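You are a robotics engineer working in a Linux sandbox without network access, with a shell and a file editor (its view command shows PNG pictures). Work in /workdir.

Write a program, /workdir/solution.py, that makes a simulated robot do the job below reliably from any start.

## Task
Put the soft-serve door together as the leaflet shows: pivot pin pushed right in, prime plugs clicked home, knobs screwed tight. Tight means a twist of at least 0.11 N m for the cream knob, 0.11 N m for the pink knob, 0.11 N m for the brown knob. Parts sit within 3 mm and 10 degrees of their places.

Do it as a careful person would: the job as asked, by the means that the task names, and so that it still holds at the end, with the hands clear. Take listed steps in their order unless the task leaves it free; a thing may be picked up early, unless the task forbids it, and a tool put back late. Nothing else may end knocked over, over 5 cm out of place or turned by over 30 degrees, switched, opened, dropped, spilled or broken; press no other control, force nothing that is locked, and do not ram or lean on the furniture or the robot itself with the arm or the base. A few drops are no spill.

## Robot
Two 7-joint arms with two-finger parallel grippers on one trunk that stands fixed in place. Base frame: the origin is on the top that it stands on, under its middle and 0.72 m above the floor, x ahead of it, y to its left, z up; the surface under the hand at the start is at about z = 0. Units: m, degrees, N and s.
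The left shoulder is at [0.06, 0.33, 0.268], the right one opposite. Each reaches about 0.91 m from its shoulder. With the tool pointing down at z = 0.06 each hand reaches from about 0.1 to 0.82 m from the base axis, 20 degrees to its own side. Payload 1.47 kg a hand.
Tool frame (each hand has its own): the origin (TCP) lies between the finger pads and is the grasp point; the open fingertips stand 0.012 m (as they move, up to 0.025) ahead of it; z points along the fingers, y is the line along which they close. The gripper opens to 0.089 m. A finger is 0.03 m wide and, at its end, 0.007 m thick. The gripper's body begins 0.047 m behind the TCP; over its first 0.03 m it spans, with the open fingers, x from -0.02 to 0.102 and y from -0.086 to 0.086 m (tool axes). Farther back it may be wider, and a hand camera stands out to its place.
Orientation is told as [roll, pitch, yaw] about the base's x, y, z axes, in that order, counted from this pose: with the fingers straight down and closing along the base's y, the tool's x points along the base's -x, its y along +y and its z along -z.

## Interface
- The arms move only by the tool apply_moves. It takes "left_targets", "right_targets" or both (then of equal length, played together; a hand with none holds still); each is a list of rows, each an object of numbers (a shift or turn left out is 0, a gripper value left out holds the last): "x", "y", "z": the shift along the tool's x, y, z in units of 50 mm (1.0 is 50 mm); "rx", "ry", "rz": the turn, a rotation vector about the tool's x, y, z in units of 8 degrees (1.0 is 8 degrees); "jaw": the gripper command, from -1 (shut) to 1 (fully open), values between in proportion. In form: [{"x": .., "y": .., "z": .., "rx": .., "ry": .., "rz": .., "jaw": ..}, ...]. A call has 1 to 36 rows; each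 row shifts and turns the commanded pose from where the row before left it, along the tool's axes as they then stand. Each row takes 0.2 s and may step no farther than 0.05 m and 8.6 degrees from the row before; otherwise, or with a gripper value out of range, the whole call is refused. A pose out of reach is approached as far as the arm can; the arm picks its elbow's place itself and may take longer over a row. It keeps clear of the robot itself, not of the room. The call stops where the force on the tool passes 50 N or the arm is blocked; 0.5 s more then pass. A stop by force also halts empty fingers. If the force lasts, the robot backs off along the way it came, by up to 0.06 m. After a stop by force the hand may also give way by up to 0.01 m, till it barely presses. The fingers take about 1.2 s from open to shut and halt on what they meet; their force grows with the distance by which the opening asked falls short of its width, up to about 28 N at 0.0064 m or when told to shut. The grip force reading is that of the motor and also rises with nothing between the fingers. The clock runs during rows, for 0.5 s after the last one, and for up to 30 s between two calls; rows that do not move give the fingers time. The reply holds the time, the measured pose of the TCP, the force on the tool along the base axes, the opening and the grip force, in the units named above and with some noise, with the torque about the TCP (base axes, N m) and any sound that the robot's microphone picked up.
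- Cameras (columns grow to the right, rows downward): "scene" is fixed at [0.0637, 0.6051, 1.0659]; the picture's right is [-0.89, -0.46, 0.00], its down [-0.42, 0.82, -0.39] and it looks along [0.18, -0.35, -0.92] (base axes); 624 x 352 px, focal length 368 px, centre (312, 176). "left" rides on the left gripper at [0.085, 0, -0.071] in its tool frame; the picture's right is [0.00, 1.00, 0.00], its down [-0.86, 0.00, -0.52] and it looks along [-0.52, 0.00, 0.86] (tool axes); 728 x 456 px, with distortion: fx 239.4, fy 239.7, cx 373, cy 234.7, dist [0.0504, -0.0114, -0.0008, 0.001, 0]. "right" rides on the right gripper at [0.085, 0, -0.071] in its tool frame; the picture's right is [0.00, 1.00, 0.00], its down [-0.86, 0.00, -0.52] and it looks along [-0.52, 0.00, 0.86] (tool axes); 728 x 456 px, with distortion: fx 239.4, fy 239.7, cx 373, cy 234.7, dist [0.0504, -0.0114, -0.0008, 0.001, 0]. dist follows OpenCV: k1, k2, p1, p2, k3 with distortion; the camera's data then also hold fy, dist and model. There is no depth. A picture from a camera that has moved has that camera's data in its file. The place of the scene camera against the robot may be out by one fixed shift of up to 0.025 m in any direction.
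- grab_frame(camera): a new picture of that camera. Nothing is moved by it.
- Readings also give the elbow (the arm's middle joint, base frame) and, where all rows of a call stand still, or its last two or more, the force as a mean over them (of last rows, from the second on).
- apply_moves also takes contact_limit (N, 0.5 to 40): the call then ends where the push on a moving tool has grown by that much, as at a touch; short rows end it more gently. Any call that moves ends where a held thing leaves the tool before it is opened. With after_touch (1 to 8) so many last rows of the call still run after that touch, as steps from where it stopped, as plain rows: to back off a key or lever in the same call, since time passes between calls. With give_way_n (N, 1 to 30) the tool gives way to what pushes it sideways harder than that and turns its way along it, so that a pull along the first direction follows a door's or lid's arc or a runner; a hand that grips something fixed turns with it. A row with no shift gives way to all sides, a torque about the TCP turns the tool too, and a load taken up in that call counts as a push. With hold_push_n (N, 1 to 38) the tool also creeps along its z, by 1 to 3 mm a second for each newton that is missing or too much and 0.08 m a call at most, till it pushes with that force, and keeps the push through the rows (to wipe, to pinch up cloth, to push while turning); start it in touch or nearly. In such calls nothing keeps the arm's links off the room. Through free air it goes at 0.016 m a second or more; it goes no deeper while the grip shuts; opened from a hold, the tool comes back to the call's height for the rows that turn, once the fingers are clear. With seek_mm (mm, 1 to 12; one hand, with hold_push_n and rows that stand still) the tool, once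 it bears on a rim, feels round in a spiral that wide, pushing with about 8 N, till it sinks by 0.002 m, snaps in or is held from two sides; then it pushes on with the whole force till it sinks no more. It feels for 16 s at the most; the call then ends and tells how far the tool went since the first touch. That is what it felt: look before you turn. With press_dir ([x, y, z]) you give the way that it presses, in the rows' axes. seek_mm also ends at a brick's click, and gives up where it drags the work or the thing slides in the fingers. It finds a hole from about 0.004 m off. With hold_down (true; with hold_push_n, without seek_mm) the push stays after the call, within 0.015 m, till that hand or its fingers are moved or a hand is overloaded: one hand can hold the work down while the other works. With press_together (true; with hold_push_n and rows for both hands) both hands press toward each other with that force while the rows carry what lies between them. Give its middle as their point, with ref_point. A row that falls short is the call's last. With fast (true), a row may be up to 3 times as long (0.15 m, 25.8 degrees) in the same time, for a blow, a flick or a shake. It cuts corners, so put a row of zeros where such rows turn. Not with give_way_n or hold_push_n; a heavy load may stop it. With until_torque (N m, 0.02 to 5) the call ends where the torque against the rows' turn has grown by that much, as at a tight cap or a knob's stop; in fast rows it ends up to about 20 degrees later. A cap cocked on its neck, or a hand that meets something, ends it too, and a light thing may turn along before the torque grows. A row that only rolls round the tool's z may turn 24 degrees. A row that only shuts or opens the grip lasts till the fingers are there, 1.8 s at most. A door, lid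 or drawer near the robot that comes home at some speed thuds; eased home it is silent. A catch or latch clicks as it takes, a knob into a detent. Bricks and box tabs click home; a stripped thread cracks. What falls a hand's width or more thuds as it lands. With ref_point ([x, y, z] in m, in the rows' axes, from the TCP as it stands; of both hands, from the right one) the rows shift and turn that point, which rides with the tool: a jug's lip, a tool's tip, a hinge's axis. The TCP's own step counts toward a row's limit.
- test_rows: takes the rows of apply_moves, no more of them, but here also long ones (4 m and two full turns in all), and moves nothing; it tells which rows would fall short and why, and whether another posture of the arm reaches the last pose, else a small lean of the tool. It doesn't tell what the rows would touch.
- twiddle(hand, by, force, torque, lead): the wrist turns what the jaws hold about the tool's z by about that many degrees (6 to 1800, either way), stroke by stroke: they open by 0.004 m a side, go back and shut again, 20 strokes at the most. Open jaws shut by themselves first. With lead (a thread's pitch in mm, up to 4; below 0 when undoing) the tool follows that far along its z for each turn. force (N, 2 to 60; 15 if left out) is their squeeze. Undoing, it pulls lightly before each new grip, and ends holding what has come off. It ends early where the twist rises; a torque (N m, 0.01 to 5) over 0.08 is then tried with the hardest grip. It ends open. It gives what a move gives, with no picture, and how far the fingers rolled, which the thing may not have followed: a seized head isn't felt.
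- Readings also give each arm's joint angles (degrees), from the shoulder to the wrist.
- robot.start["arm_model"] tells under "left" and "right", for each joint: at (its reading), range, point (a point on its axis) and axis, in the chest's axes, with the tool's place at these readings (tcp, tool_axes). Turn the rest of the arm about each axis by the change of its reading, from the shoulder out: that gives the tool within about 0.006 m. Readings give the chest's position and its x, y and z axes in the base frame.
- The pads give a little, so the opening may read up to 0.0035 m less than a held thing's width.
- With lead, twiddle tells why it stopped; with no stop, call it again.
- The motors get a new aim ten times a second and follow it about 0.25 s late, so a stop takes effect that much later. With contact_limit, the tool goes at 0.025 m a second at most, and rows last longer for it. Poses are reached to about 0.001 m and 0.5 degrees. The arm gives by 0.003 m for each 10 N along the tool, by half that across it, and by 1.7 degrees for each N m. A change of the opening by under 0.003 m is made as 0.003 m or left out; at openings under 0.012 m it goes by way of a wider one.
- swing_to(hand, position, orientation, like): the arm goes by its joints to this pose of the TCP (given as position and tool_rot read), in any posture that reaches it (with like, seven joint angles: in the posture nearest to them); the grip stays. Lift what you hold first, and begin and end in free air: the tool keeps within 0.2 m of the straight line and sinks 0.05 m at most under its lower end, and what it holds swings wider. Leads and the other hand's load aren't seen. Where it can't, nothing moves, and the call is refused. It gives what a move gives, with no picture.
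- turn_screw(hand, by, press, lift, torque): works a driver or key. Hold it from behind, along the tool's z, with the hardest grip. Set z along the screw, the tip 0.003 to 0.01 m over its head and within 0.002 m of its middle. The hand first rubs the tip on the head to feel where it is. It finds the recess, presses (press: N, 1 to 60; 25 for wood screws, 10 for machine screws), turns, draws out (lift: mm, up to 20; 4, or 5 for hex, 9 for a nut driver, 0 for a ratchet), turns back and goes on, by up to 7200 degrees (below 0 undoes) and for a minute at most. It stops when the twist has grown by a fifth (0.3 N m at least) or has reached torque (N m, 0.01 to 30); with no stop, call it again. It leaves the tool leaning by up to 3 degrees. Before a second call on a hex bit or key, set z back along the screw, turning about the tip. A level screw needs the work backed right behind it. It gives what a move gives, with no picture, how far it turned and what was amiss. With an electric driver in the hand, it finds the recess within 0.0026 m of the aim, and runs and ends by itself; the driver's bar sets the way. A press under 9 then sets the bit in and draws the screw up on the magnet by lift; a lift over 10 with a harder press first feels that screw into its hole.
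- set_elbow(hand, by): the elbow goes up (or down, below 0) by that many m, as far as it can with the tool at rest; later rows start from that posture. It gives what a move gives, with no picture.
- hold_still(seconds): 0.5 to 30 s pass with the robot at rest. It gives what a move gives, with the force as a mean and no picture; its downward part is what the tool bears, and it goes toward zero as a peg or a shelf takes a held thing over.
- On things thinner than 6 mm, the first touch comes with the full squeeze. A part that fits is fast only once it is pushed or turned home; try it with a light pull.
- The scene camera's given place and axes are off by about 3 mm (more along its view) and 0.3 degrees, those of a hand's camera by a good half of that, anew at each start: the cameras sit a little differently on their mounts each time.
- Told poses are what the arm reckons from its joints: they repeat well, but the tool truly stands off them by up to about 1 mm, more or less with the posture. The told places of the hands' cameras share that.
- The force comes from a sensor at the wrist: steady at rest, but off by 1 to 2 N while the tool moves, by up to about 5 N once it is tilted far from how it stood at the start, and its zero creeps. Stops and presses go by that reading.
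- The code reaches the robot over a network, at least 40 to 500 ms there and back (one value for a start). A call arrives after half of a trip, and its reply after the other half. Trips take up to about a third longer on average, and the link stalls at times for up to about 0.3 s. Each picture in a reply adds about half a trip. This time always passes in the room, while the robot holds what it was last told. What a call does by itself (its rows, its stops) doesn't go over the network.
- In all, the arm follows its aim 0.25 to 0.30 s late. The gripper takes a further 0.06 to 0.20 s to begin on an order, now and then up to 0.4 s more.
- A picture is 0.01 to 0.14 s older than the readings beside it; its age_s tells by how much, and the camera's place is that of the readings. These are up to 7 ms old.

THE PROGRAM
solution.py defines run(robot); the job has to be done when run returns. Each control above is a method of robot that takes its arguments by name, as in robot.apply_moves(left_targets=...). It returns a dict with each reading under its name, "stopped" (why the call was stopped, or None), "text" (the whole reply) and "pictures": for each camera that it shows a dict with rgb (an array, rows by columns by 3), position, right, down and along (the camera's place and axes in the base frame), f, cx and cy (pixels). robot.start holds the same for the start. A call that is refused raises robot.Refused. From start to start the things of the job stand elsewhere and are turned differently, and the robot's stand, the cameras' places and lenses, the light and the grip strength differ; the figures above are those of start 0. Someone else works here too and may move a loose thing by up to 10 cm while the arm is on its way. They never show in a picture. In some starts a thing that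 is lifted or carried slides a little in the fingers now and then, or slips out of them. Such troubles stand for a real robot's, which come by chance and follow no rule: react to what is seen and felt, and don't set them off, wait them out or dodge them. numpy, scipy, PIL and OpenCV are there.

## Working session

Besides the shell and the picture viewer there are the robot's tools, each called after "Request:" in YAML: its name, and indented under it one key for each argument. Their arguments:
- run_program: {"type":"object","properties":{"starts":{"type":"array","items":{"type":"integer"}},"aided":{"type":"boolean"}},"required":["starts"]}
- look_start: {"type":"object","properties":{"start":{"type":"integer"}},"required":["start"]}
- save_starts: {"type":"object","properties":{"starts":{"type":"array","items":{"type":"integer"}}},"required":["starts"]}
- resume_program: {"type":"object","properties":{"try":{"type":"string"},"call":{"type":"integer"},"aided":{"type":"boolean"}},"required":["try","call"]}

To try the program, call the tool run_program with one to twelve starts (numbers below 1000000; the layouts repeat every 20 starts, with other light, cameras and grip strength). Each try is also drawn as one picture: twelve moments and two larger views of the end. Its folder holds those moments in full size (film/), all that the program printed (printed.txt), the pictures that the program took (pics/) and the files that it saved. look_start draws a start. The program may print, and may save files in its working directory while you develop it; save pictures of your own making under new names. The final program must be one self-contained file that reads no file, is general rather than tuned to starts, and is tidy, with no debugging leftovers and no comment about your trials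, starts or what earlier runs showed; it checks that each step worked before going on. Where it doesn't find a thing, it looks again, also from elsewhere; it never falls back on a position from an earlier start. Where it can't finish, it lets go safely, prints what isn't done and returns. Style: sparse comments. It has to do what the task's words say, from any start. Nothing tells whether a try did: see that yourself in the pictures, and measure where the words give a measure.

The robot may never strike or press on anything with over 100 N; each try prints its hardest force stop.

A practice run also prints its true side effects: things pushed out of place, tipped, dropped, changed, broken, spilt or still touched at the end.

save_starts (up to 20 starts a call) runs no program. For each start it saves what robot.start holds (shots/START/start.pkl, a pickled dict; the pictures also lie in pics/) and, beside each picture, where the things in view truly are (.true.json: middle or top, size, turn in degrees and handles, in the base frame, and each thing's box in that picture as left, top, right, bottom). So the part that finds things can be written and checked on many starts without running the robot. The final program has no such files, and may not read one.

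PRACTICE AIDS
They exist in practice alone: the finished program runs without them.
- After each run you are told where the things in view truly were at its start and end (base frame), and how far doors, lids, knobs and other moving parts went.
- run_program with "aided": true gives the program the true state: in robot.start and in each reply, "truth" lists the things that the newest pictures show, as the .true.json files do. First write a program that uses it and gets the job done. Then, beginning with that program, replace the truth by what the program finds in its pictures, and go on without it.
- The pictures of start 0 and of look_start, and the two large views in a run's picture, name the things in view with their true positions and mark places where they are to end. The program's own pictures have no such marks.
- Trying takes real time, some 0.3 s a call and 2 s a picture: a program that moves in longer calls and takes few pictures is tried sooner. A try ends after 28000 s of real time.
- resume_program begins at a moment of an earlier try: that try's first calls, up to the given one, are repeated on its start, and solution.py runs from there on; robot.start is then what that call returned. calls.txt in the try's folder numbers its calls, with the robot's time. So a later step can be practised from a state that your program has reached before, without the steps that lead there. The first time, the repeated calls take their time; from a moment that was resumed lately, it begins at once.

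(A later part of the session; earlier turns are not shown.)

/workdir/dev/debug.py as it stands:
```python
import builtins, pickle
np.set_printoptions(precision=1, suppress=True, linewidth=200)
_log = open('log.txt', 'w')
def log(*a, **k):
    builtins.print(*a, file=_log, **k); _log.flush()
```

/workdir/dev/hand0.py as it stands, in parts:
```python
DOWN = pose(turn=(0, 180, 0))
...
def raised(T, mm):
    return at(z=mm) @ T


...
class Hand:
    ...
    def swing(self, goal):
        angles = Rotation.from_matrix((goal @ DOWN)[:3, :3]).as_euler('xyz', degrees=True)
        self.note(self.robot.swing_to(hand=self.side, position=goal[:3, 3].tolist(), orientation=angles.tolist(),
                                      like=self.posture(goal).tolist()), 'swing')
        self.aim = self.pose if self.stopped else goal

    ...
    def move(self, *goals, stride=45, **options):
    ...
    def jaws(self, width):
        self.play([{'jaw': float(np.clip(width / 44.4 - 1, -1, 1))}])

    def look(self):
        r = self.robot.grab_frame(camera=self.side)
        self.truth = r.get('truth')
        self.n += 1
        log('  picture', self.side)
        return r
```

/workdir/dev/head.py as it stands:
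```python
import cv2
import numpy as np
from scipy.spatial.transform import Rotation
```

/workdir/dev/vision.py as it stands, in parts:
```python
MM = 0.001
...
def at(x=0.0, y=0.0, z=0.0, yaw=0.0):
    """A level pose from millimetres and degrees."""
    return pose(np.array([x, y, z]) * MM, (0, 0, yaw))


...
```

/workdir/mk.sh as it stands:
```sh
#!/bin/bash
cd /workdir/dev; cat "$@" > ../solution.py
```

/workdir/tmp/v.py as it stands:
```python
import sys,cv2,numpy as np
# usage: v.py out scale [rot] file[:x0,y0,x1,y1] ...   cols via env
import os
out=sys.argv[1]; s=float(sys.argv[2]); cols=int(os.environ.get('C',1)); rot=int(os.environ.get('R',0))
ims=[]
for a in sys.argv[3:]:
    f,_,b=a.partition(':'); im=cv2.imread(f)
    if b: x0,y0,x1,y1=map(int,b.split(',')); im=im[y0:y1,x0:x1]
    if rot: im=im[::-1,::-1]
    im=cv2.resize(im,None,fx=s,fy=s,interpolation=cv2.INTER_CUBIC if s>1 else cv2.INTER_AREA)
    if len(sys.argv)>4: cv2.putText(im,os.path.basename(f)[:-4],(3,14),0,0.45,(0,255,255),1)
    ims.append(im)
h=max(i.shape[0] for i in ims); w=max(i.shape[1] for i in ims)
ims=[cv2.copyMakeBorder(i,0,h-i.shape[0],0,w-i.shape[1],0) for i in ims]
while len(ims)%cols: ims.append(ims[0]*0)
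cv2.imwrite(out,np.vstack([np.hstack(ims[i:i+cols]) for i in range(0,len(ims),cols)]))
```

Request:
run_program:
  starts: [0]
  aided: true

```text
start 0: the program ran to its end; ended at 232 s after 181 calls; force stops 0; side effects: none; picture: runs/010_start0/film.png
truly, at the start (base frame, m): spout seal middle [0.327, 0.568, 0.021], turned -91.0 degrees; spout liner middle [0.169, 0.601, 0.052], turned -69.0 degrees; draw valve middle [0.117, 0.581, 0.048], turned -69.0 degrees; draw lever middle [0.22, 0.016, 0.042], turned -111.0 degrees; spout seal middle [0.326, 0.513, 0.021], turned -91.0 degrees; spout liner middle [0.189, 0.55, 0.052], turned -69.0 degrees; draw valve middle [0.137, 0.53, 0.048], turned -69.0 degrees; draw lever middle [0.2, -0.035, 0.042], turned -111.0 degrees; spout seal middle [0.325, 0.458, 0.021], turned -91.0 degrees; spout liner middle [0.208, 0.499, 0.052], turned -69.0 degrees; draw valve middle [0.157, 0.479, 0.048], turned -69.0 degrees; pivot pin middle [0.302, -0.077, 0.032], turned -7.0 degrees; cream knob middle [0.251, -0.055, 0.039], turned -111.0 degrees; pink knob middle [0.232, -0.106, 0.039], turned -111.0 degrees; brown knob middle [0.271, -0.003, 0.039], turned -111.0 degrees; prime plug middle [0.081, 0.538, 0.039], turned -69.0 degrees
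truly, at the end (base frame, m): spout seal middle [0.326, 0.569, 0.021], turned -91.0 degrees; spout liner middle [0.169, 0.601, 0.052], turned -69.0 degrees; draw valve middle [0.117, 0.581, 0.048], turned -69.0 degrees; draw lever middle [0.22, 0.016, 0.042], turned -111.0 degrees; spout seal middle [0.328, 0.514, 0.021], turned -90.0 degrees; spout liner middle [0.189, 0.55, 0.052], turned -69.0 degrees; draw valve middle [0.137, 0.53, 0.048], turned -69.0 degrees; draw lever middle [0.2, -0.035, 0.042], turned -111.0 degrees; spout seal middle [0.326, 0.458, 0.021], turned -90.0 degrees; spout liner middle [0.208, 0.499, 0.052], turned -69.0 degrees; draw valve middle [0.157, 0.479, 0.048], turned -69.0 degrees; draw lever middle [0.181, -0.087, 0.042], turned -111.0 degrees; pivot pin middle [0.302, -0.077, 0.032], turned -7.0 degrees; vanilla card middle [0.12, -0.047, 0.045], turned -111.0 degrees; chocolate card middle [0.149, 0.027, 0.045], turned -111.0 degrees; cream knob middle [0.251, -0.055, 0.039], turned -111.0 degrees
```

```bash
cd /workdir && grep -B3 RESULT runs/010_start0/log.txt | grep -v -e picture -e '^--' | cut -c1-330 | sed 's/ F \[.*q \[[^]]*\]//'
```

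```text
18 move  [327.  568.6  43.4   0.   -0.1 178.9] w 27.6 0.4 
19 move  [327.3 568.4  72.7  -0.1  -0.  178.9] w 29.2 0.1 
RESULT 18 29 (27.599999999999998, None) None [[0.327, 0.567, 0.021], [0.326, 0.513, 0.021], [0.325, 0.458, 0.021]]
28 move  [326.9 568.7  42.9  -0.1  -0.  178.9] w 25.2 1.7 
29 move  [327.  568.4  72.5  -0.2   0.1 178.9] w 24.4 0.1 
RESULT 18 26 (25.2, None) None [[0.326, 0.568, 0.021], [0.326, 0.513, 0.021], [0.325, 0.458, 0.021]]
38 move  [326.9 568.6  43.   -0.1  -0.  178.9] w 24.0 0.4 
38 move  [326.8 568.4  72.8  -0.1  -0.  178.9] w 24.0 1.0 
RESULT 18 24 (24.0, None) None [[0.326, 0.568, 0.048], [0.326, 0.514, 0.021], [0.325, 0.459, 0.021]]
47 move  [327.  568.2  43.9  -0.1  -0.  178.9] w 22.4 1.6 
48 move  [326.9 568.1  73.8  -0.1  -0.  178.9] w 22.4 1.3 
RESULT 18 22 (22.4, None) None [[0.326, 0.569, 0.051], [0.326, 0.514, 0.021], [0.325, 0.459, 0.021]]
57 move  [326.8 568.8  43.5  -0.1  -0.  178.9] w 17.2 8.1 
58 move  [326.8 568.1  73.5  -0.1  -0.  178.9] w 18.0 0.0 
RESULT 18 20 (17.2, None) None [[0.325, 0.568, 0.021], [0.326, 0.514, 0.021], [0.325, 0.459, 0.021]]
67 move  [327.2 568.3  43.6   0.   -0.1 178.9] w 18.4 3.6 
68 move  [326.6 567.9  73.1  -0.1  -0.  178.9] w 18.4 2.7 
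RESULT 18 18 (18.4, None) None [[0.325, 0.568, 0.05], [0.327, 0.514, 0.021], [0.326, 0.459, 0.021]]
78 move  [326.7 568.5  43.3  -0.1  -0.1 178.9] w 16.8 6.9 
79 move  [326.6 567.7  72.9  -0.1  -0.  178.9] w 16.8 7.2 
RESULT 18 15 (16.799999999999997, None) None [[0.325, 0.568, 0.051], [0.327, 0.514, 0.021], [0.326, 0.459, 0.021]]
93 move  [325.4 512.9  41.1  -0.1  -0.1 178.9] w 28.4 0.7 
94 move  [325.7 513.2  70.8  -0.1  -0.  178.9] w 28.0 0.6 
RESULT 16 29 (28.400000000000002, None) None [[0.325, 0.569, 0.021], [0.327, 0.514, 0.021], [0.326, 0.459, 0.021]]
103 move  [325.6 513.6  40.5  -0.1  -0.  178.9] w 26.4 0.9 
104 move  [325.8 513.1  71.1  -0.1  -0.  178.9] w 26.0 0.2 
RESULT 16 26 (26.4, None) None [[0.325, 0.569, 0.021], [0.328, 0.514, 0.021], [0.326, 0.459, 0.021]]
112 move  [325.5 513.5  40.9   0.    0.  178.9] w 24.0 1.0 
113 move  [325.4 513.   70.8  -0.1  -0.  178.9] w 24.4 0.4 
RESULT 16 24 (24.0, None) None [[0.325, 0.569, 0.021], [0.328, 0.513, 0.048], [0.326, 0.459, 0.021]]
122 move  [326.1 513.6  41.4   0.    0.  178.9] w 22.4 1.1 
123 move  [325.7 513.2  70.8  -0.1  -0.  178.8] w 22.4 1.1 
RESULT 16 22 (22.4, None) None [[0.325, 0.569, 0.021], [0.328, 0.513, 0.05], [0.326, 0.459, 0.021]]
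132 move  [325.6 513.3  41.    0.    0.  178.9] w 19.6 1.6 
134 move  [325.6 513.2  70.4  -0.1  -0.  178.9] w 19.6 2.1 
RESULT 16 20 (19.599999999999998, None) None [[0.325, 0.569, 0.021], [0.329, 0.513, 0.051], [0.326, 0.459, 0.021]]
142 move  [326.3 513.6  41.2  -0.1  -0.  178.9] w 18.4 3.5 
144 move  [325.5 513.   70.4  -0.1  -0.  178.9] w 18.4 3.8 
RESULT 16 18 (18.4, None) None [[0.325, 0.569, 0.021], [0.328, 0.513, 0.051], [0.326, 0.459, 0.021]]
152 move  [325.7 513.8  41.3  -0.1  -0.  178.9] w 17.2 5.3 
153 move  [326.2 513.3  70.3  -0.1  -0.  178.9] w 17.2 5.2 
RESULT 16 15 (17.2, None) None [[0.326, 0.569, 0.021], [0.329, 0.513, 0.051], [0.326, 0.459, 0.021]]
167 move  [324.4 458.5  38.9   0.    0.  178.9] w 29.2 0.2 
168 move  [324.4 458.3  68.1  -0.1  -0.  178.9] w 29.6 0.6 
RESULT 13.5 29 (29.2, None) None [[0.326, 0.569, 0.021], [0.328, 0.513, 0.021], [0.326, 0.458, 0.045]]
176 move  [324.7 458.5  38.5   0.   -0.1 178.9] w 26.4 1.0 
178 move  [324.7 458.5  68.7   0.    0.  178.9] w 27.2 1.5 
RESULT 13.5 26 (26.4, None) None [[0.326, 0.569, 0.021], [0.328, 0.513, 0.021], [0.326, 0.458, 0.044]]
186 move  [324.5 458.8  38.1   0.    0.  178.9] w 24.0 0.9 
187 move  [324.5 458.6  68.5  -0.1  -0.  178.9] w 24.0 0.3 
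RESULT 13.5 24 (24.0, None) None [[0.326, 0.569, 0.021], [0.328, 0.513, 0.021], [0.326, 0.458, 0.046]]
195 move  [325.2 459.1  38.5   0.   -0.1 178.9] w 22.4 1.3 
196 move  [324.7 458.6  68.2   0.    0.  178.9] w 22.4 1.3 
RESULT 13.5 22 (22.4, None) None [[0.326, 0.569, 0.021], [0.328, 0.514, 0.021], [0.326, 0.459, 0.051]]
205 move  [324.7 458.7  38.9   0.   -0.1 178.9] w 18.8 2.6 
206 move  [324.4 458.6  67.9   0.   -0.1 178.9] w 18.8 2.5 
RESULT 13.5 20 (18.8, None) None [[0.326, 0.569, 0.021], [0.328, 0.514, 0.021], [0.326, 0.458, 0.05]]
215 move  [324.9 458.8  39.    0.   -0.1 178.9] w 18.8 2.6 
216 move  [324.2 458.3  68.1   0.   -0.1 178.9] w 18.8 3.1 
RESULT 13.5 18 (18.8, None) None [[0.326, 0.569, 0.021], [0.328, 0.514, 0.021], [0.326, 0.458, 0.05]]
225 move  [324.7 458.6  38.9   0.   -0.1 178.9] w 17.2 5.0 
226 move  [324.3 458.3  67.9   0.   -0.1 178.9] w 17.2 5.4 
RESULT 13.5 15 (17.2, None) None [[0.326, 0.569, 0.021], [0.328, 0.514, 0.021], [0.326, 0.458, 0.05]]
```

```bash
cd /workdir
cat > dev/e9.py <<'EOF'
D = at(235.3, 250); V = at(136.9, 530.3, 0, 21); L = at(186.2, -29.2, 0, -21); S = at(326, 513.4, 0, -1)
def T(F, x, y, z, yaw=180): return F @ at(x, y, z, yaw) @ DOWN
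def high(G, z=290): return raised(G, z - G[2, 3] / MM)
def travel(a, G, z=290):
    a.move(high(a.aim, max(z, a.aim[2, 3] / MM))); a.swing(high(G, z))
def tr(a, name):
    a.look(); log('TRUTH', [(t['centre'], t['yaw'], t['tilt']) for t in a.truth if name in t['name']])
def run(robot):
    a = Hand(robot, 'left'); b = Hand(robot, 'right')
    b.swing(at(300, -500, 330, 90) @ DOWN)
    for y in (55, 0, -55):
        log('SEAL', y)
        G = T(S, 0, y, 16 + 25); travel(a, G, 220); a.jaws(45); a.move(raised(G, 15)); a.move(G, contact_limit=4)
        a.jaws(21); a.move(raised(G, 30))
        P = T(D, 0, y, 126 + 25); travel(a, P, 220); a.move(raised(P, 15)); a.move(P, contact_limit=4); a.jaws(42); a.move(raised(P, 40)); tr(a, 'seal')
    for y in (55, 0, -55):
        log('LINER', y)
        G = T(V, 55, y, 113); travel(a, G, 220); a.jaws(46); a.move(raised(G, 20)); a.move(G, contact_limit=4)
        a.jaws(0); a.move(raised(G, 45), stride=15)
        P = T(D, 0, y, 125.5 + 25); travel(a, P, 280); a.move(raised(P, 90)); a.look(); a.move(raised(P, 60), contact_limit=6); a.move(raised(P, 10), contact_limit=6); a.move(raised(P, -5), contact_limit=6); a.look(); a.jaws(44); a.move(raised(P, 40)); tr(a, 'liner')
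    for y in (55, 0, -55):
        log('VALVE', y)
        G = T(V, 0, y, 97); travel(a, G, 220); a.jaws(38); a.move(raised(G, 25)); a.move(G, contact_limit=4)
        a.jaws(0); a.move(raised(G, 45), stride=15)
        P = T(D, 0, y, 134.5 + 35); travel(a, P, 280); a.move(raised(P, 65)); a.look(); a.move(raised(P, 40), contact_limit=6); a.move(raised(P, 10), contact_limit=10); a.move(raised(P, -8), contact_limit=10); a.look(); a.jaws(36); a.move(raised(P, 40)); tr(a, 'valve')
    for y in (55, 0, -55):
        log('LEVER', y)
        G = T(L, 0, y, 57); travel(a, G, 270); a.jaws(26); a.move(raised(G, 55)); a.move(G, contact_limit=4)
        a.jaws(0); a.move(raised(G, 25), stride=10); a.look()
        P = T(D, -32.3, y, 138 + 51); travel(a, P, 280); a.move(raised(P, 32)); a.look(); a.move(raised(P, 10), contact_limit=6); a.move(raised(P, -5), contact_limit=6); a.look(); a.jaws(24); a.move(raised(P, 60)); tr(a, 'lever')
EOF
./mk.sh head.py debug.py vision.py hand0.py e9.py
```

```text
(no output)
```

Request:
run_program:
  starts: [0]
  aided: true

```text
start 0: the program ran to its end; ended at 312 s after 205 calls; force stops 0; side effects: none; picture: runs/011_start0/film.png
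truly, at the start (base frame, m): spout seal middle [0.327, 0.568, 0.021], turned -91.0 degrees; spout liner middle [0.169, 0.601, 0.052], turned -69.0 degrees; draw valve middle [0.117, 0.581, 0.048], turned -69.0 degrees; draw lever middle [0.22, 0.016, 0.042], turned -111.0 degrees; spout seal middle [0.326, 0.513, 0.021], turned -91.0 degrees; spout liner middle [0.189, 0.55, 0.052], turned -69.0 degrees; draw valve middle [0.137, 0.53, 0.048], turned -69.0 degrees; draw lever middle [0.2, -0.035, 0.042], turned -111.0 degrees; spout seal middle [0.325, 0.458, 0.021], turned -91.0 degrees; spout liner middle [0.208, 0.499, 0.052], turned -69.0 degrees; draw valve middle [0.157, 0.479, 0.048], turned -69.0 degrees; pivot pin middle [0.302, -0.077, 0.032], turned -7.0 degrees; cream knob middle [0.251, -0.055, 0.039], turned -111.0 degrees; pink knob middle [0.232, -0.106, 0.039], turned -111.0 degrees; brown knob middle [0.271, -0.003, 0.039], turned -111.0 degrees; prime plug middle [0.081, 0.538, 0.039], turned -69.0 degrees
truly, at the end (base frame, m): spout seal middle [0.235, 0.304, 0.124], turned -90.0 degrees; spout liner middle [0.236, 0.305, 0.091], turned -90.0 degrees; draw valve middle [0.236, 0.305, 0.122], turned -90.0 degrees; draw lever middle [0.219, 0.304, 0.173], turned -90.0 degrees; spout seal middle [0.235, 0.249, 0.124], turned -92.0 degrees; spout liner middle [0.236, 0.25, 0.091], turned -90.0 degrees; draw valve middle [0.236, 0.249, 0.122], turned -90.0 degrees; draw lever middle [0.219, 0.25, 0.173], turned -90.0 degrees; spout seal middle [0.235, 0.195, 0.124], turned -90.0 degrees; spout liner middle [0.235, 0.195, 0.091], turned -83.0 degrees; draw valve middle [0.236, 0.195, 0.122], turned -90.0 degrees; draw lever middle [0.169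, 0.193, 0.007], turned -156.0 degrees; pivot pin middle [0.302, -0.077, 0.032], turned -7.0 degrees; vanilla card middle [0.12, -0.047, 0.045], turned -111.0 degrees; chocolate card middle [0.149, 0.027, 0.045], turned -111.0 degrees; cream knob middle [0.251, -0.055, 0.039], turned -111.0 degrees
```

```bash
cd /workdir && grep -e '^[A-Z]' -e contact runs/011_start0/log.txt | cut -c1-260 | sed "s/ q \[[^]]*\]//; s/move {'contact_limit'//; s/the force on the tool changed.*/TOUCH/"; tail -n 3 runs/011_start0/calls.txt
```

```text
SEAL 55
14 : 4} [327.1 568.   40.6   0.3  -0.1 178.9] w 45.2 0.1 F [ 0.  -0.1  0. ] [0.02, 0.0, 0.0] 
24 : 4} [ 235.5  304.6  151.1   -0.1   -0.2 -179.8] w 20.0 1.9 F [ 0.4 -0.3  0.1] [0.06, 0.05, 0.0] 
TRUTH [([0.235, 0.304, 0.124], -90.0, 0), ([0.326, 0.513, 0.021], -91.0, 0), ([0.325, 0.458, 0.021], -91.0, 0)]
SEAL 0
34 : 4} [325.6 513.6  41.2   0.1  -0.1 179.1] w 44.8 0.0 F [ 0.2 -0.1  0. ] [0.01, 0.03, 0.0] 
44 : 4} [235.3 250.3 151.1   0.1  -0.  179.9] w 21.6 1.1 F [-0.1 -0.2  0.3] [0.04, -0.03, 0.0] 
TRUTH [([0.235, 0.304, 0.124], -90.0, 0), ([0.235, 0.249, 0.124], -90.0, 0), ([0.325, 0.458, 0.021], -91.0, 0)]
SEAL -55
55 : 4} [325.1 458.   41.1   0.   -0.  178.8] w 45.2 0.1 F [ 0.  -0.4  0. ] [0.06, 0.01, 0.0] 
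64 : 4} [235.1 195.  151.    0.1  -0.  179.9] w 20.4 1.2 F [0.1 0.  0.4] [-0.01, 0.0, 0.0] 
TRUTH [([0.235, 0.304, 0.124], -90.0, 0), ([0.235, 0.249, 0.124], -90.0, 0), ([0.235, 0.196, 0.124], -90.0, 0)]
LINER 55
76 : 4} [ 168.5  601.3  113.2    0.    -0.1 -158.9] w 46.0 0.0 F [ 0.1 -0.1  0.2] [0.02, 0.02, 0.0] 
87 : 6} [ 235.6  304.9  210.2    0.2   -0.  -179.8] w 33.6 27.7 F [-0.2  0.1 -0.2] [-0.02, -0.03, 0.0] 
90 : 6} [ 235.6  305.1  160.8    0.2   -0.  -179.8] w 33.6 27.8 F [ 0.2 -0.3 -0.4] [0.07, 0.05, 0.0] 
91 : 6} [ 235.6  305.4  152.2    0.2   -0.1 -179.8] w 33.6 27.9 F [-0.6 -0.2  0.7] [0.02, 0.0, 0.0] stopped in row 1 (left hand): TOUCH
TRUTH [([0.236, 0.305, 0.091], -90.0, 0), ([0.189, 0.55, 0.052], -69.0, 0), ([0.208, 0.499, 0.052], -69.0, 0)]
LINER 0
103 : 4} [ 188.3  549.8  113.     0.2    0.2 -159.2] w 46.4 0.1 F [ 0.2 -0.1  0.1] [0.01, 0.03, 0.0] 
114 : 6} [ 235.2  250.   210.1    0.3   -0.1 -179.9] w 33.6 27.5 F [ 0.   0.2 -0.5] [-0.03, 0.01, 0.0] 
117 : 6} [ 235.5  249.8  160.     0.3   -0.1 -179.9] w 33.6 27.7 F [ 0.1  0.1 -0.4] [-0.02, 0.01, 0.0] 
118 : 6} [ 235.5  249.9  152.     0.3   -0.1 -179.9] w 33.6 27.9 F [-0.3  0.3  0.5] [-0.01, 0.02, 0.0] stopped in row 1 (left hand): TOUCH
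TRUTH [([0.236, 0.305, 0.091], -90.0, 0), ([0.235, 0.25, 0.091], -90.0, 0), ([0.208, 0.499, 0.052], -69.0, 0)]
LINER -55
130 : 4} [ 208.1  498.7  112.7   -0.1   -0.2 -159.1] w 46.4 0.1 F [-0.2 -0.1  0.2] [0.02, -0.02, 0.0] 
141 : 6} [ 235.3  195.1  210.7    0.2   -0.  -179.9] w 33.2 27.6 F [ 0.1 -0.1 -0.1] [0.01, 0.02, 0.01] 
144 : 6} [ 235.4  195.4  161.     0.2   -0.  -179.9] w 33.2 27.8 F [-0.5  0.1  0.2] [0.02, -0.01, 0.0] 
145 : 6} [ 235.4  195.4  151.9    0.1   -0.  -179.9] w 33.2 28.2 F [ 0.2  0.  -0.4] [0.0, 0.02, 0.0] stopped in row 1 (left hand): TOUCH
TRUTH [([0.236, 0.305, 0.091], -90.0, 0), ([0.235, 0.25, 0.091], -90.0, 0), ([0.235, 0.195, 0.091], -83.0, 0)]
VALVE 55
158 : 4} [ 116.9  581.2   96.7    0.1    0.1 -158.9] w 38.4 0.0 F [0.  0.3 0.6] [-0.05, 0.0, 0.01] 
169 : 6} [235.1 304.9 209.2   0.2   0.  180. ] w 24.8 27.9 F [0.1 0.  0.1] [0.0, 0.01, 0.0] 
171 : 10} [235.4 305.1 179.    0.2  -0.1 180. ] w 24.8 27.8 F [ 0.   0.1 -0.3] [-0.02, 0.0, 0.0] 
173 : 10} [235.9 305.  170.9   0.2   0.  180. ] w 24.8 27.5 F [0.2 0.  0.9] [-0.03, -0.03, 0.0] stopped in row 1 (left hand): TOUCH
TRUTH [([0.236, 0.305, 0.122], -90.0, 0), ([0.137, 0.53, 0.048], -69.0, 0), ([0.157, 0.479, 0.048], -69.0, 0)]
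VALVE 0
185 : 4} [ 136.7  529.8   97.     0.1   -0.  -158.9] w 38.8 0.0 F [-0.3 -0.3  0.2] [0.03, -0.05, 0.0] 
196 : 6} [235.3 250.2 209.5  -0.1   0.1 179.9] w 24.8 27.7 F [0.  0.1 0.4] [-0.01, -0.01, 0.0] 
198 : 10} [235.  249.6 179.   -0.1  -0.  179.9] w 24.8 27.9 F [ 0.  -0.1 -0.1] [0.02, -0.01, 0.0] 
200 : 10} [235.5 249.6 171.3   0.    0.1 179.9] w 24.8 27.9 F [ 0.1 -0.6  1.1] [0.02, -0.01, 0.0] stopped in row 1 (left hand): TOUCH
TRUTH [([0.236, 0.305, 0.122], -90.0, 0), ([0.236, 0.249, 0.122], -90.0, 0), ([0.157, 0.479, 0.048], -69.0, 0)]
VALVE -55
212 : 4} [ 156.9  479.1   96.9    0.     0.2 -159. ] w 38.8 0.1 F [-0.1 -0.1  0.7] [0.03, -0.03, -0.01] 
223 : 6} [ 234.9  194.7  208.8   -0.1    0.1 -179.9] w 24.8 27.9 F [-0.2 -0.4 -0.1] [0.06, -0.03, 0.01] 
225 : 10} [ 235.1  195.   179.3   -0.1    0.1 -179.9] w 24.8 28.0 F [-0.2  0.   0.2] [0.01, -0.03, 0.01] 
227 : 10} [ 235.8  194.8  170.4   -0.1    0.1 -179.9] w 24.8 27.8 F [ 0.4 -0.5  0.8] [0.01, 0.04, 0.0] stopped in row 1 (left hand): TOUCH
TRUTH [([0.236, 0.305, 0.122], -90.0, 0), ([0.236, 0.249, 0.122], -90.0, 0), ([0.236, 0.195, 0.122], -90.0, 0)]
LEVER 55
241 : 4} [205.7  21.7  57.3   0.    0.1 159.1] w 25.6 0.1 F [-0.1 -0.3  0.1] [0.04, -0.03, 0.0] 
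252 : 6} [203.2 304.9 198.5   0.1   0.1 179.8] w 10.8 27.8 F [-0.1 -0.4 -0.6] [0.06, -0.03, 0.0] 
254 : 6} [203.5 304.8 188.    0.1   0.1 179.8] w 10.8 27.8 F [-0.1 -0.6  0.5] [0.1, 0.01, 0.01] stopped in row 1 (left hand): TOUCH
TRUTH [([0.219, 0.304, 0.173], -90.0, 0), ([0.2, -0.035, 0.042], -111.0, 0), ([0.181, -0.087, 0.042], -111.0, 0)]
LEVER 0
268 : 4} [185.9 -28.9  56.8   0.1  -0.2 158.7] w 26.8 0.0 F [-0.2 -0.2  0.5] [0.04, -0.03, 0.0] 
280 : 6} [202.3 250.2 198.6   0.1   0.1 179.9] w 10.8 28.1 F [ 0.  -0.3 -0.3] [0.04, 0.01, 0.01] 
281 : 6} [202.9 250.  187.8   0.1   0.1 179.9] w 10.8 28.2 F [-0.2  0.   0.6] [0.05, 0.03, 0.0] stopped in row 1 (left hand): TOUCH
TRUTH [([0.219, 0.304, 0.173], -90.0, 0), ([0.219, 0.25, 0.173], -90.0, 0), ([0.181, -0.086, 0.042], -111.0, 0)]
LEVER -55
296 : 4} [166.3 -80.4  57.1  -0.2  -0.1 159. ] w 26.8 0.0 F [ 0.  -0.5  0.3] [0.07, -0.01, 0.01] 
307 : 6} [203.4 195.4 202.6   0.1  -0.1 179.8] w 10.8 27.8 F [-0.2 -0.3  0.4] [0.07, 0.02, 0.01] stopped in row 1 (left hand): TOUCH
309 : 6} [203.4 195.4 202.1   0.1  -0.1 179.8] w 10.8 27.8 F [-0.4 -0.4 -0.3] [0.05, -0.01, 0.01] stopped in row 1 (left hand): TOUCH
TRUTH [([0.219, 0.304, 0.173], -90.0, 0), ([0.219, 0.25, 0.173], -90.0, 0)]
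203 310.4 s apply_moves
204 311.6 s apply_moves
205 311.9 s grab_frame
```

```bash
cd /workdir && ls runs/011_start0/pics | grep png | tr '\n' ' '; C=4 python3 tmp/v.py tmp/a.png 2 $(for f in $(ls runs/011_start0/pics/*left.png | tail -n 12); do echo $f:274,160,474,380; done )
```

```text
000_left.png 000_right.png 000_scene.png 019_left.png 037_left.png 054_left.png 068_left.png 073_left.png 077_left.png 090_left.png 095_left.png 099_left.png 112_left.png 117_left.png 120_left.png 133_left.png 138_left.png 141_left.png 154_left.png 158_left.png 161_left.png 174_left.png 178_left.png 182_left.png 191_left.png 195_left.png 198_left.png 202_left.png 211_left.png 215_left.png 218_left.png 222_left.png 231_left.png 235_left.png 238_left.png 241_left.png 
```

View /workdir/tmp/a.png

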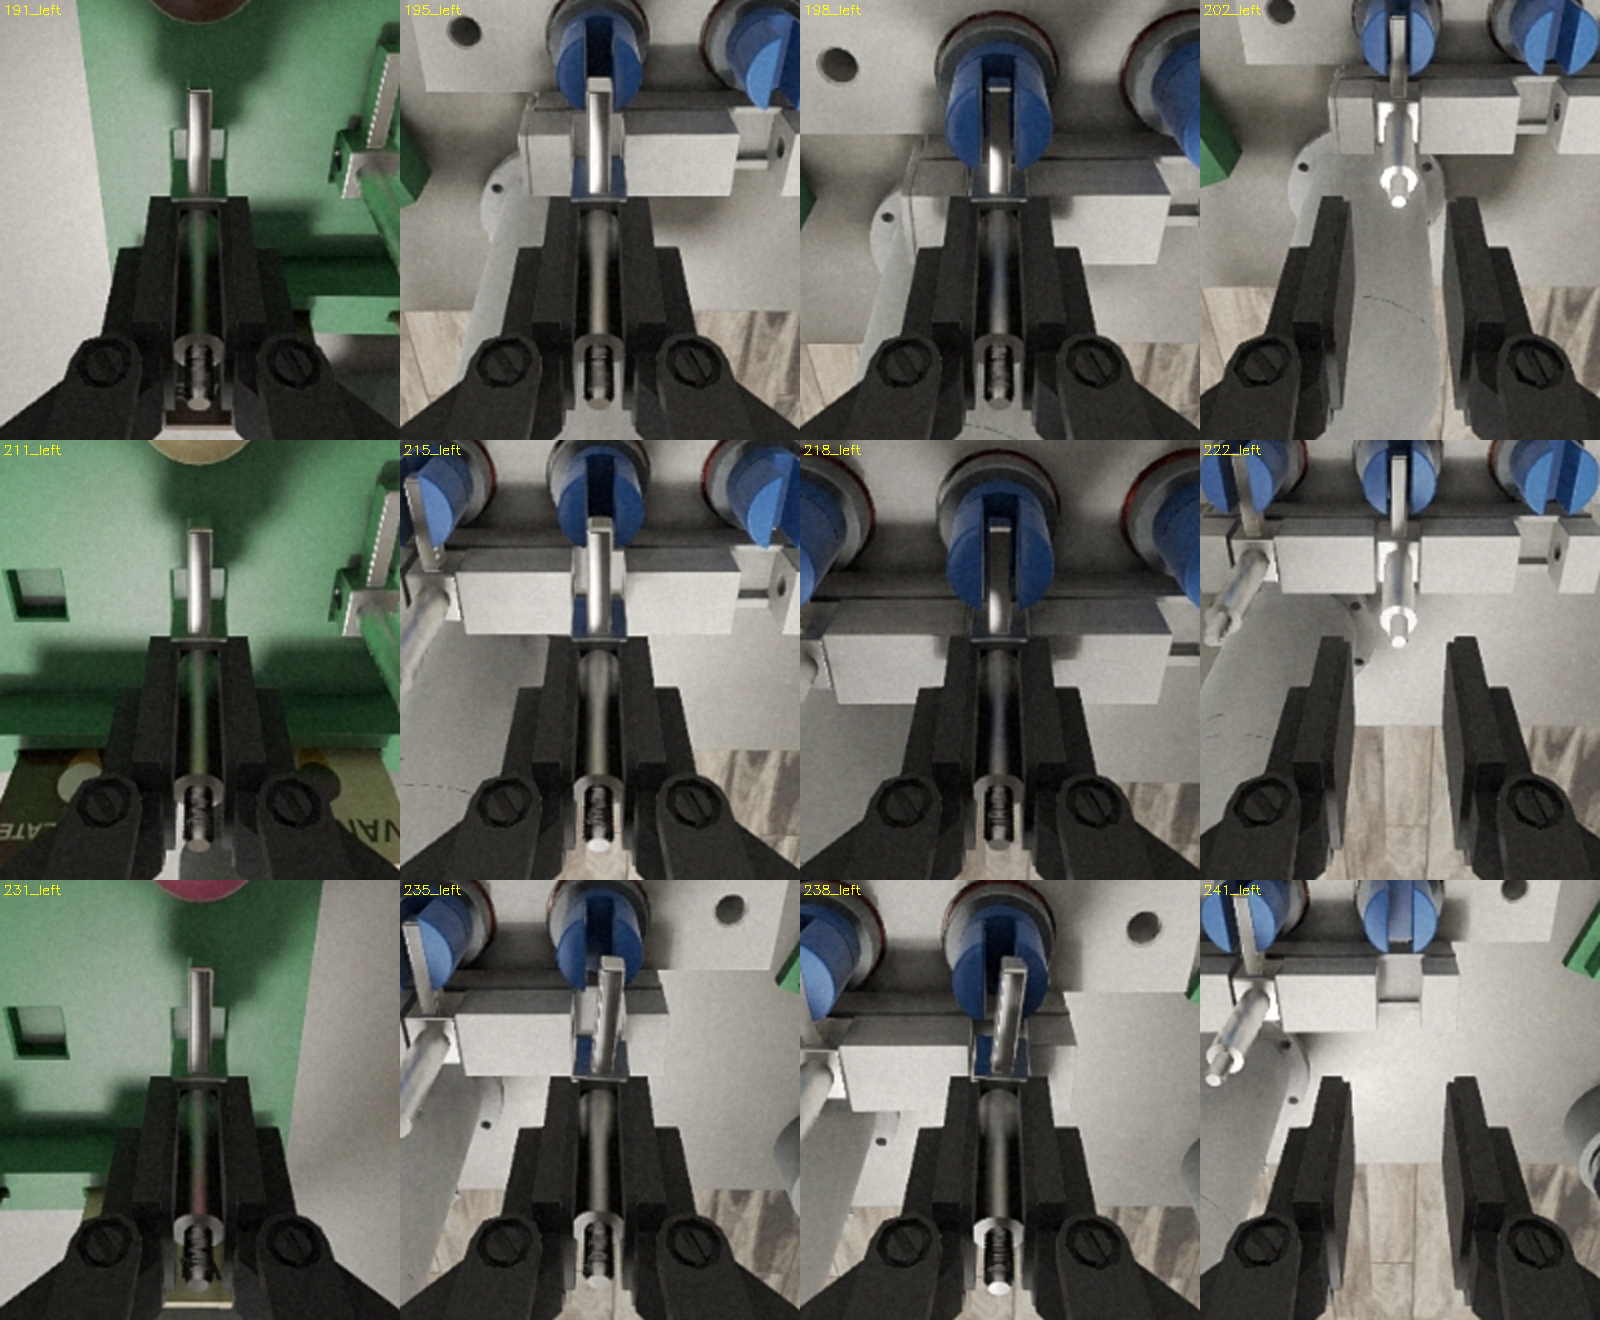

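```bash
cd /workdir
P=runs/006_start0/pics; C=2 python3 tmp/v.py tmp/a.png 1 $P/012_right.png $P/019_right.png $P/024_right.png $P/031_right.png $P/039_right.png $P/047_right.png; sed -n 195,205p runs/011_start0/calls.txt
```

```text
195 299.5 s grab_frame
196 301.6 s apply_moves
197 303.6 s swing_to
198 304.8 s apply_moves
199 305.2 s grab_frame
200 307.4 s apply_moves
201 308.7 s apply_moves
202 309.0 s grab_frame
203 310.4 s apply_moves
204 311.6 s apply_moves
205 311.9 s grab_frame
```

View /workdir/tmp/a.png

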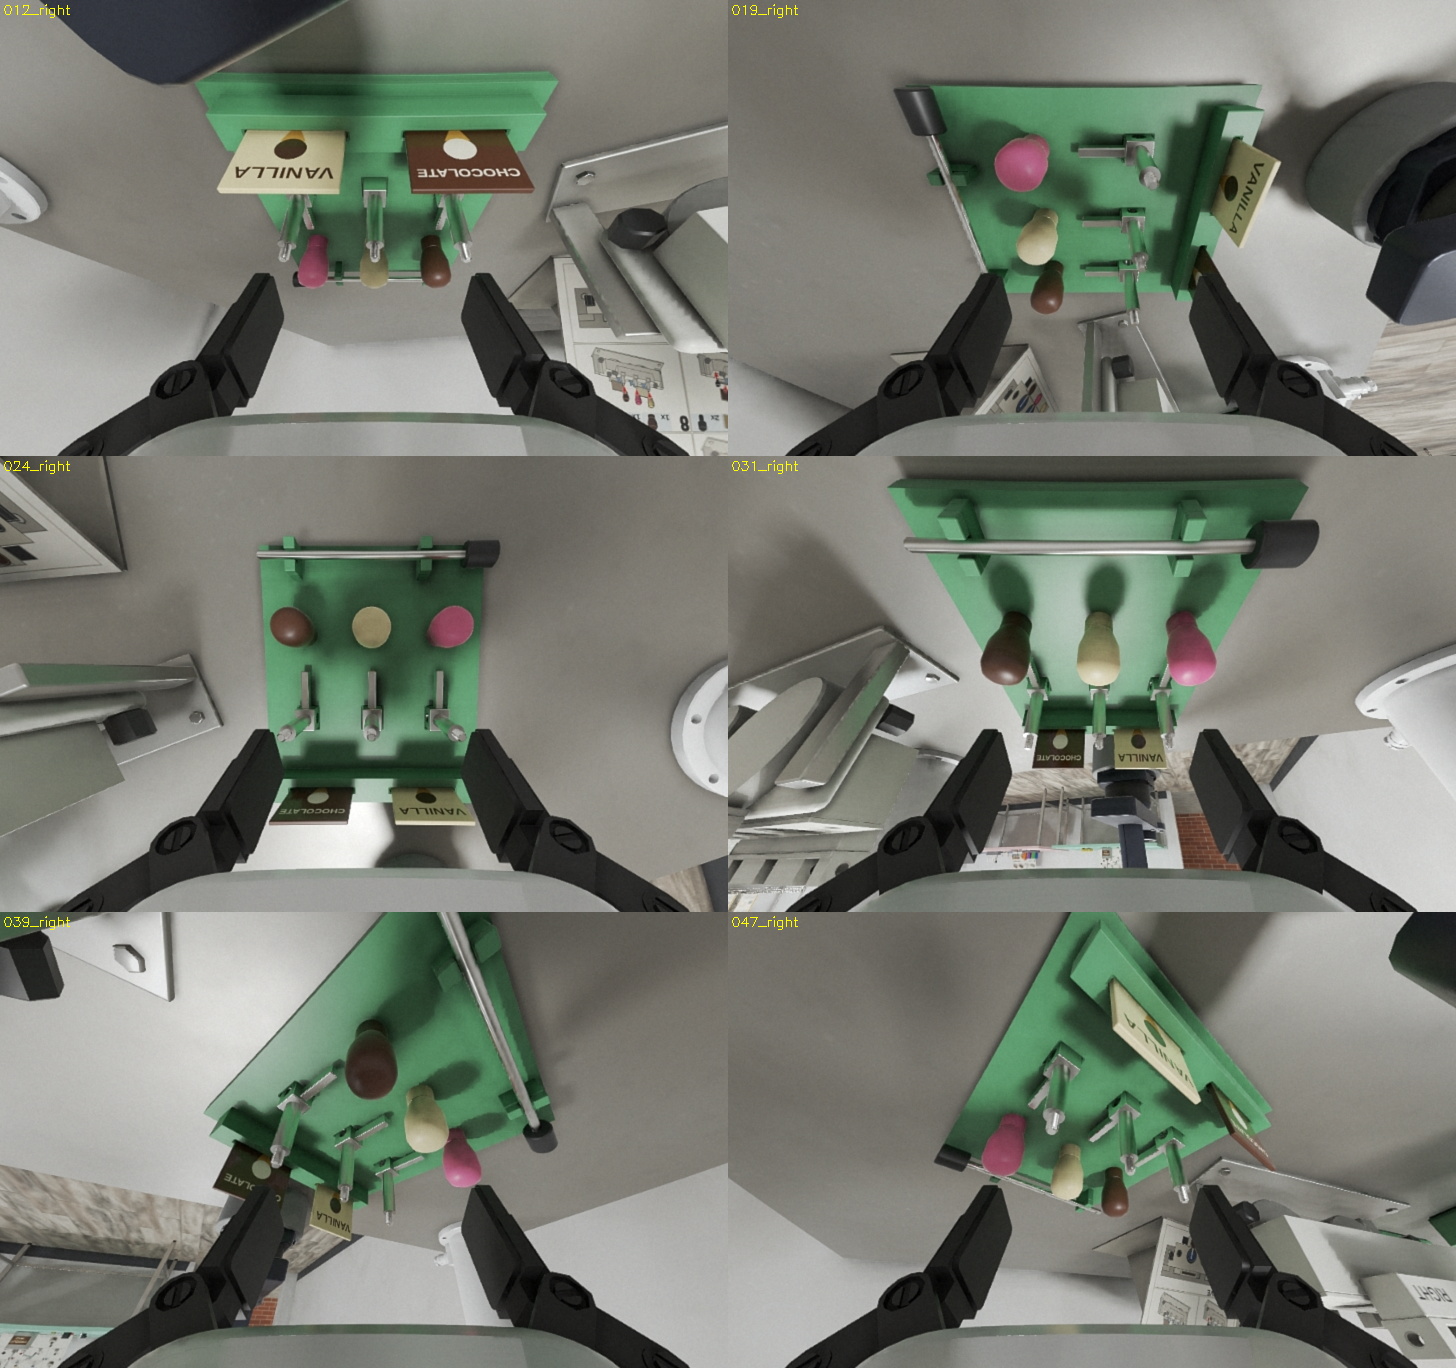

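```bash
cd /workdir && cat > dev/e10.py <<'EOF'
D = at(235.3, 250); V = at(136.9, 530.3, 0, 21); L = at(186.0, -29.2, 0, -21); S = at(326, 513.4, 0, -1)
def T(F, x, y, z, yaw=180): return F @ at(x, y, z, yaw) @ DOWN
def high(G, z=290): return raised(G, z - G[2, 3] / MM)
def travel(a, G, z=290):
    a.move(high(a.aim, max(z, a.aim[2, 3] / MM))); a.swing(high(G, z))
def tr(a, name):
    a.look(); log('TRUTH', [(t['centre'], t['yaw'], t['tilt']) for t in a.truth if name in t['name']])
def run(robot):
    a = Hand(robot, 'left'); b = Hand(robot, 'right')
    a.aim = T(D, -32.3, -55, 221)
    P = T(D, -32.3, -55, 138 + 51, 184.5); a.move(raised(P, 32)); a.look(); a.move(raised(P, 10), contact_limit=6); a.move(raised(P, -5), contact_limit=6); a.look(); a.jaws(24); a.move(raised(P, 60)); tr(a, 'lever')
    log('PIN')
    G = T(L, 125, -18, 32.5 + 18, 90); travel(a, G, 270); a.jaws(24); a.move(raised(G, 25)); a.look(); a.move(G, contact_limit=4)
    a.jaws(0); a.look(); a.move(raised(G, 25), stride=10); a.look()
    P = lambda d: T(D, -32.3, -78 - 103 + d, 148.5 + 18, 90)
    travel(a, P(-10), 270); a.move(P(-10)); tr(a, 'pin'); a.move(P(-2), contact_limit=4); a.look()
    for d in (10, 30, 55, 85): a.move(P(d), contact_limit=6)
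    a.look(); a.jaws(20); a.move(raised(a.aim, 40)); tr(a, 'pin')
    Q = lambda d: T(D, -32.3, -78 - 20 - 15 + d, 148.5 + 15, 90)
    a.move(raised(Q(-80), 40)); a.jaws(0); a.move(Q(-80)); a.look(); a.move(Q(5), contact_limit=10); a.look(); a.move(Q(-20)); a.move(raised(a.aim, 100)); tr(a, 'pin')
    for y0, y in ((-40, 55), (40, -55)):
        log('CARD', y)
        G = T(L, -55, y0, 75 - 18 + 25, 90); travel(a, G, 270); a.jaws(20); a.move(raised(G, 30)); a.look(); a.move(G, contact_limit=4)
        a.jaws(0); a.look(); a.move(raised(G, 30), stride=10); a.look()
        P = T(D, 42.7, y, 121 + 42 + 25, 90); travel(a, P, 290); a.move(raised(P, 25)); a.look(); a.move(raised(P, -8), contact_limit=4); a.look(); a.jaws(20); a.move(raised(P, 60)); tr(a, 'card')
    for y0, y in ((28, 102), (-28, -102)):
        log('PLUG', y)
        G = T(V, -50, y0, 44 + 25, 180); travel(a, G, 290); a.jaws(30); a.move(raised(G, 30)); a.look(); a.move(G, contact_limit=4)
        a.jaws(0); a.look(); a.move(raised(G, 30), stride=10); a.look()
        P = T(D, 2, y, 127.4 + 25, 180); travel(a, P, 290); a.move(raised(P, 32)); a.look(); a.move(raised(P, -4), contact_limit=5); a.move(raised(P, -8), contact_limit=12); a.move(raised(P, -10), contact_limit=25); a.look(); a.jaws(28); a.move(raised(P, 60)); tr(a, 'plug')
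EOF
./mk.sh head.py debug.py vision.py hand0.py e10.py
```

```text
(no output)
```

Request:
resume_program:
  try: "011_start0"
  call: 198
  aided: true

```text
start 0: the program ran to its end; ended at 466 s after 121 calls; force stops 0; side effects: none; picture: runs/012_start0/film.png
truly, at the start (base frame, m): spout seal middle [0.327, 0.568, 0.021], turned -91.0 degrees; spout liner middle [0.169, 0.601, 0.052], turned -69.0 degrees; draw valve middle [0.117, 0.581, 0.048], turned -69.0 degrees; draw lever middle [0.22, 0.016, 0.042], turned -111.0 degrees; spout seal middle [0.326, 0.513, 0.021], turned -91.0 degrees; spout liner middle [0.189, 0.55, 0.052], turned -69.0 degrees; draw valve middle [0.137, 0.53, 0.048], turned -69.0 degrees; draw lever middle [0.2, -0.035, 0.042], turned -111.0 degrees; spout seal middle [0.325, 0.458, 0.021], turned -91.0 degrees; spout liner middle [0.208, 0.499, 0.052], turned -69.0 degrees; draw valve middle [0.157, 0.479, 0.048], turned -69.0 degrees; pivot pin middle [0.302, -0.077, 0.032], turned -7.0 degrees; cream knob middle [0.251, -0.055, 0.039], turned -111.0 degrees; pink knob middle [0.232, -0.106, 0.039], turned -111.0 degrees; brown knob middle [0.271, -0.003, 0.039], turned -111.0 degrees; prime plug middle [0.081, 0.538, 0.039], turned -69.0 degrees
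truly, at the end (base frame, m): spout seal middle [0.235, 0.304, 0.124], turned -90.0 degrees; spout liner middle [0.236, 0.305, 0.091], turned -90.0 degrees; draw valve middle [0.236, 0.305, 0.122], turned -90.0 degrees; draw lever middle [0.219, 0.304, 0.173], turned -90.0 degrees; spout seal middle [0.235, 0.249, 0.124], turned -92.0 degrees; spout liner middle [0.236, 0.25, 0.091], turned -90.0 degrees; draw valve middle [0.236, 0.249, 0.122], turned -90.0 degrees; draw lever middle [0.218, 0.251, 0.173], turned -91.0 degrees; spout seal middle [0.235, 0.195, 0.124], turned -90.0 degrees; spout liner middle [0.235, 0.195, 0.091], turned -83.0 degrees; draw valve middle [0.236, 0.195, 0.122], turned -90.0 degrees; draw lever middle [0.218, 0.196, 0.173], turned -90.0 degrees; pivot pin middle [0.203, 0.237, 0.147], turned 0.0 degrees; vanilla card middle [0.278, 0.305, 0.152], turned -90.0 degrees; chocolate card middle [0.278, 0.194, 0.152], turned -90.0 degrees; cream knob middle [0.251, -0.055, 0.039], turned -111.0 degrees
```

```bash
cd /workdir && cat > lg.sh <<'EOF'
#!/bin/bash
# compact log of a run: lg.sh run [grep pattern]
grep -e "${2:-.}" /workdir/runs/$1*/log.txt | grep -v '^  picture' | sed "s/ q \[[^]]*\]//; s/move {'contact_limit'//; s/stopped in row [0-9]* ([a-z]* hand): the force on the tool changed.*tool got/TOUCH/; s/  */ /g" | cut -c1-${W:-260}
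EOF
chmod +x lg.sh; ./lg.sh 012 '^[A-Z]\|contact\|sound\|stopped'; tail -n 3 runs/012*/calls.txt
```

```text
308 : 6} [ 202.7 195.5 198.6 0.1 -0.1 -175.6] w 10.8 27.5 F [ 0.2 -0.4 -0.6] [0.06, 0.02, 0.0] 
310 : 6} [ 203.3 195.5 188. 0.1 -0.1 -175.6] w 10.8 27.3 F [ 0. -0.3 0.7] [0.01, 0.02, 0.0] TOUCH
TRUTH [([0.219, 0.304, 0.173], -90.0, 0), ([0.219, 0.25, 0.173], -90.0, 0), ([0.218, 0.195, 0.173], -90.0, 0)]
PIN
323 : 4} [296.3 -90.3 50. 0. 0.2 69. ] w 24.0 0.0 F [-0.1 -0.3 0.2] [0.05, -0.02, 0.01] 
TRUTH [([0.203, 0.074, 0.148], 133.0, 90), ([0.232, -0.106, 0.039], -111.0, 0)]
334 : 4} [202.7 67.2 166.7 -0.1 0.1 89.8] w 5.6 26.9 F [ 0.1 -0.6 -0.1] [0.09, 0.0, 0.0] 
336 : 6} [202.9 79.1 166.3 -0.2 0.1 89.8] w 5.6 26.9 F [-0.4 -0.6 -0.1] [0.1, -0.07, 0.01] 
338 : 6} [202.8 99. 166. -0.2 0.2 89.8] w 5.6 26.4 F [ 0. -0.7 -0.9] [0.05, -0.03, -0.01] 
339 : 6} [202.6 123.9 165.9 0. -0. 90.1] w 5.6 26.8 F [ 0.4 -0.8 -1.1] [-0.01, -0.02, -0.03] 
341 : 6} [203.1 153.6 165.9 0. -0.1 90.1] w 5.6 26.8 F [ 0.3 -0.6 -1.2] [0.01, -0.02, -0.02] 
TRUTH [([0.203, 0.168, 0.147], 137.0, 91), ([0.232, -0.106, 0.039], -111.0, 0)]
354 : 10} [203.4 135.3 163.8 -0.1 0.3 90.1] w 0.0 22.0 F [ 0. -1.9 0.5] [0.1, -0.02, 0.01] TOUCH
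TRUTH [([0.203, 0.237, 0.147], 0.0, 90)]
CARD 55
366 : 4} [120.4 -47. 81.8 -0. -0.1 68.9] w 20.0 0.0 F [ 0.3 -0.3 0.1] [0.03, 0.04, 0.01] 
378 : 4} [277.9 305.3 188.7 0. -0. 89.8] w 2.8 24.7 F [ 0.3 -0.5 0.5] [0.08, 0.07, 0.01] TOUCH
TRUTH [([0.278, 0.305, 0.152], -90.0, 0)]
CARD -55
391 : 4} [148.8 27.7 82. 0.1 -0.1 68.9] w 20.0 0.1 F [ 0.5 -0.1 0.3] [0.01, 0.07, 0.01] 
402 : 4} [278.7 194.7 188.7 -0. -0.2 89.8] w 2.8 24.8 F [-0.2 -0.1 0.9] [0.03, 0.0, 0.0] TOUCH
TRUTH [([0.278, 0.305, 0.152], -90.0, 0), ([0.278, 0.194, 0.152], -90.0, 0)]
PLUG 102
416 : 4} [ 80. 537.7 68.7 0.1 0. -159. ] w 30.0 0.1 F [ 0.2 -0.5 0.2] [0.08, 0.02, 0.0] 
429 : 5} [ 237.2 352.3 172.1 0.1 0.2 -179.7] w 18.0 27.8 F [ 0. -0.6 -0.3] [0.09, -0.01, 0.0] TOUCH
431 : 12} [ 237.2 352.3 159.5 0. 0.3 -179.7] w 18.0 28.1 F [ 0.7 -0.5 0.7] [0.08, -0.04, 0.0] TOUCH
433 : 25} [ 239.3 352.3 154.1 0. 0.5 -179.7] w 18.0 27.5 F [2.2 1.2 1.3] [0.15, -0.11, 0.0] TOUCH
TRUTH []
PLUG -102
446 : 4} [ 100.5 486.4 69.1 0.2 0.1 -159.1] w 28.4 0.0 F [-0.3 -0.4 0. ] [0.07, -0.05, 0.0] 
458 : 5} [ 237.1 148.2 172.2 0.1 -0.1 -179.8] w 18.0 28.0 F [-0.1 -0.4 0. ] [0.07, -0.03, 0.0] TOUCH
460 : 12} [ 237.7 147.9 159.5 0.1 -0. -179.8] w 18.0 27.7 F [ 0.6 -0.1 0.5] [0.08, -0.03, 0.01] TOUCH
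462 : 25} [ 237.6 148. 152.4 0.1 -0.1 -179.8] w 18.0 27.9 F [-0.8 0.1 0.7] [0.13, -0.01, 0.0] heard: snap | TOUCH
TRUTH []
317 463.8 s apply_moves
318 465.0 s apply_moves
319 465.4 s grab_frame
```

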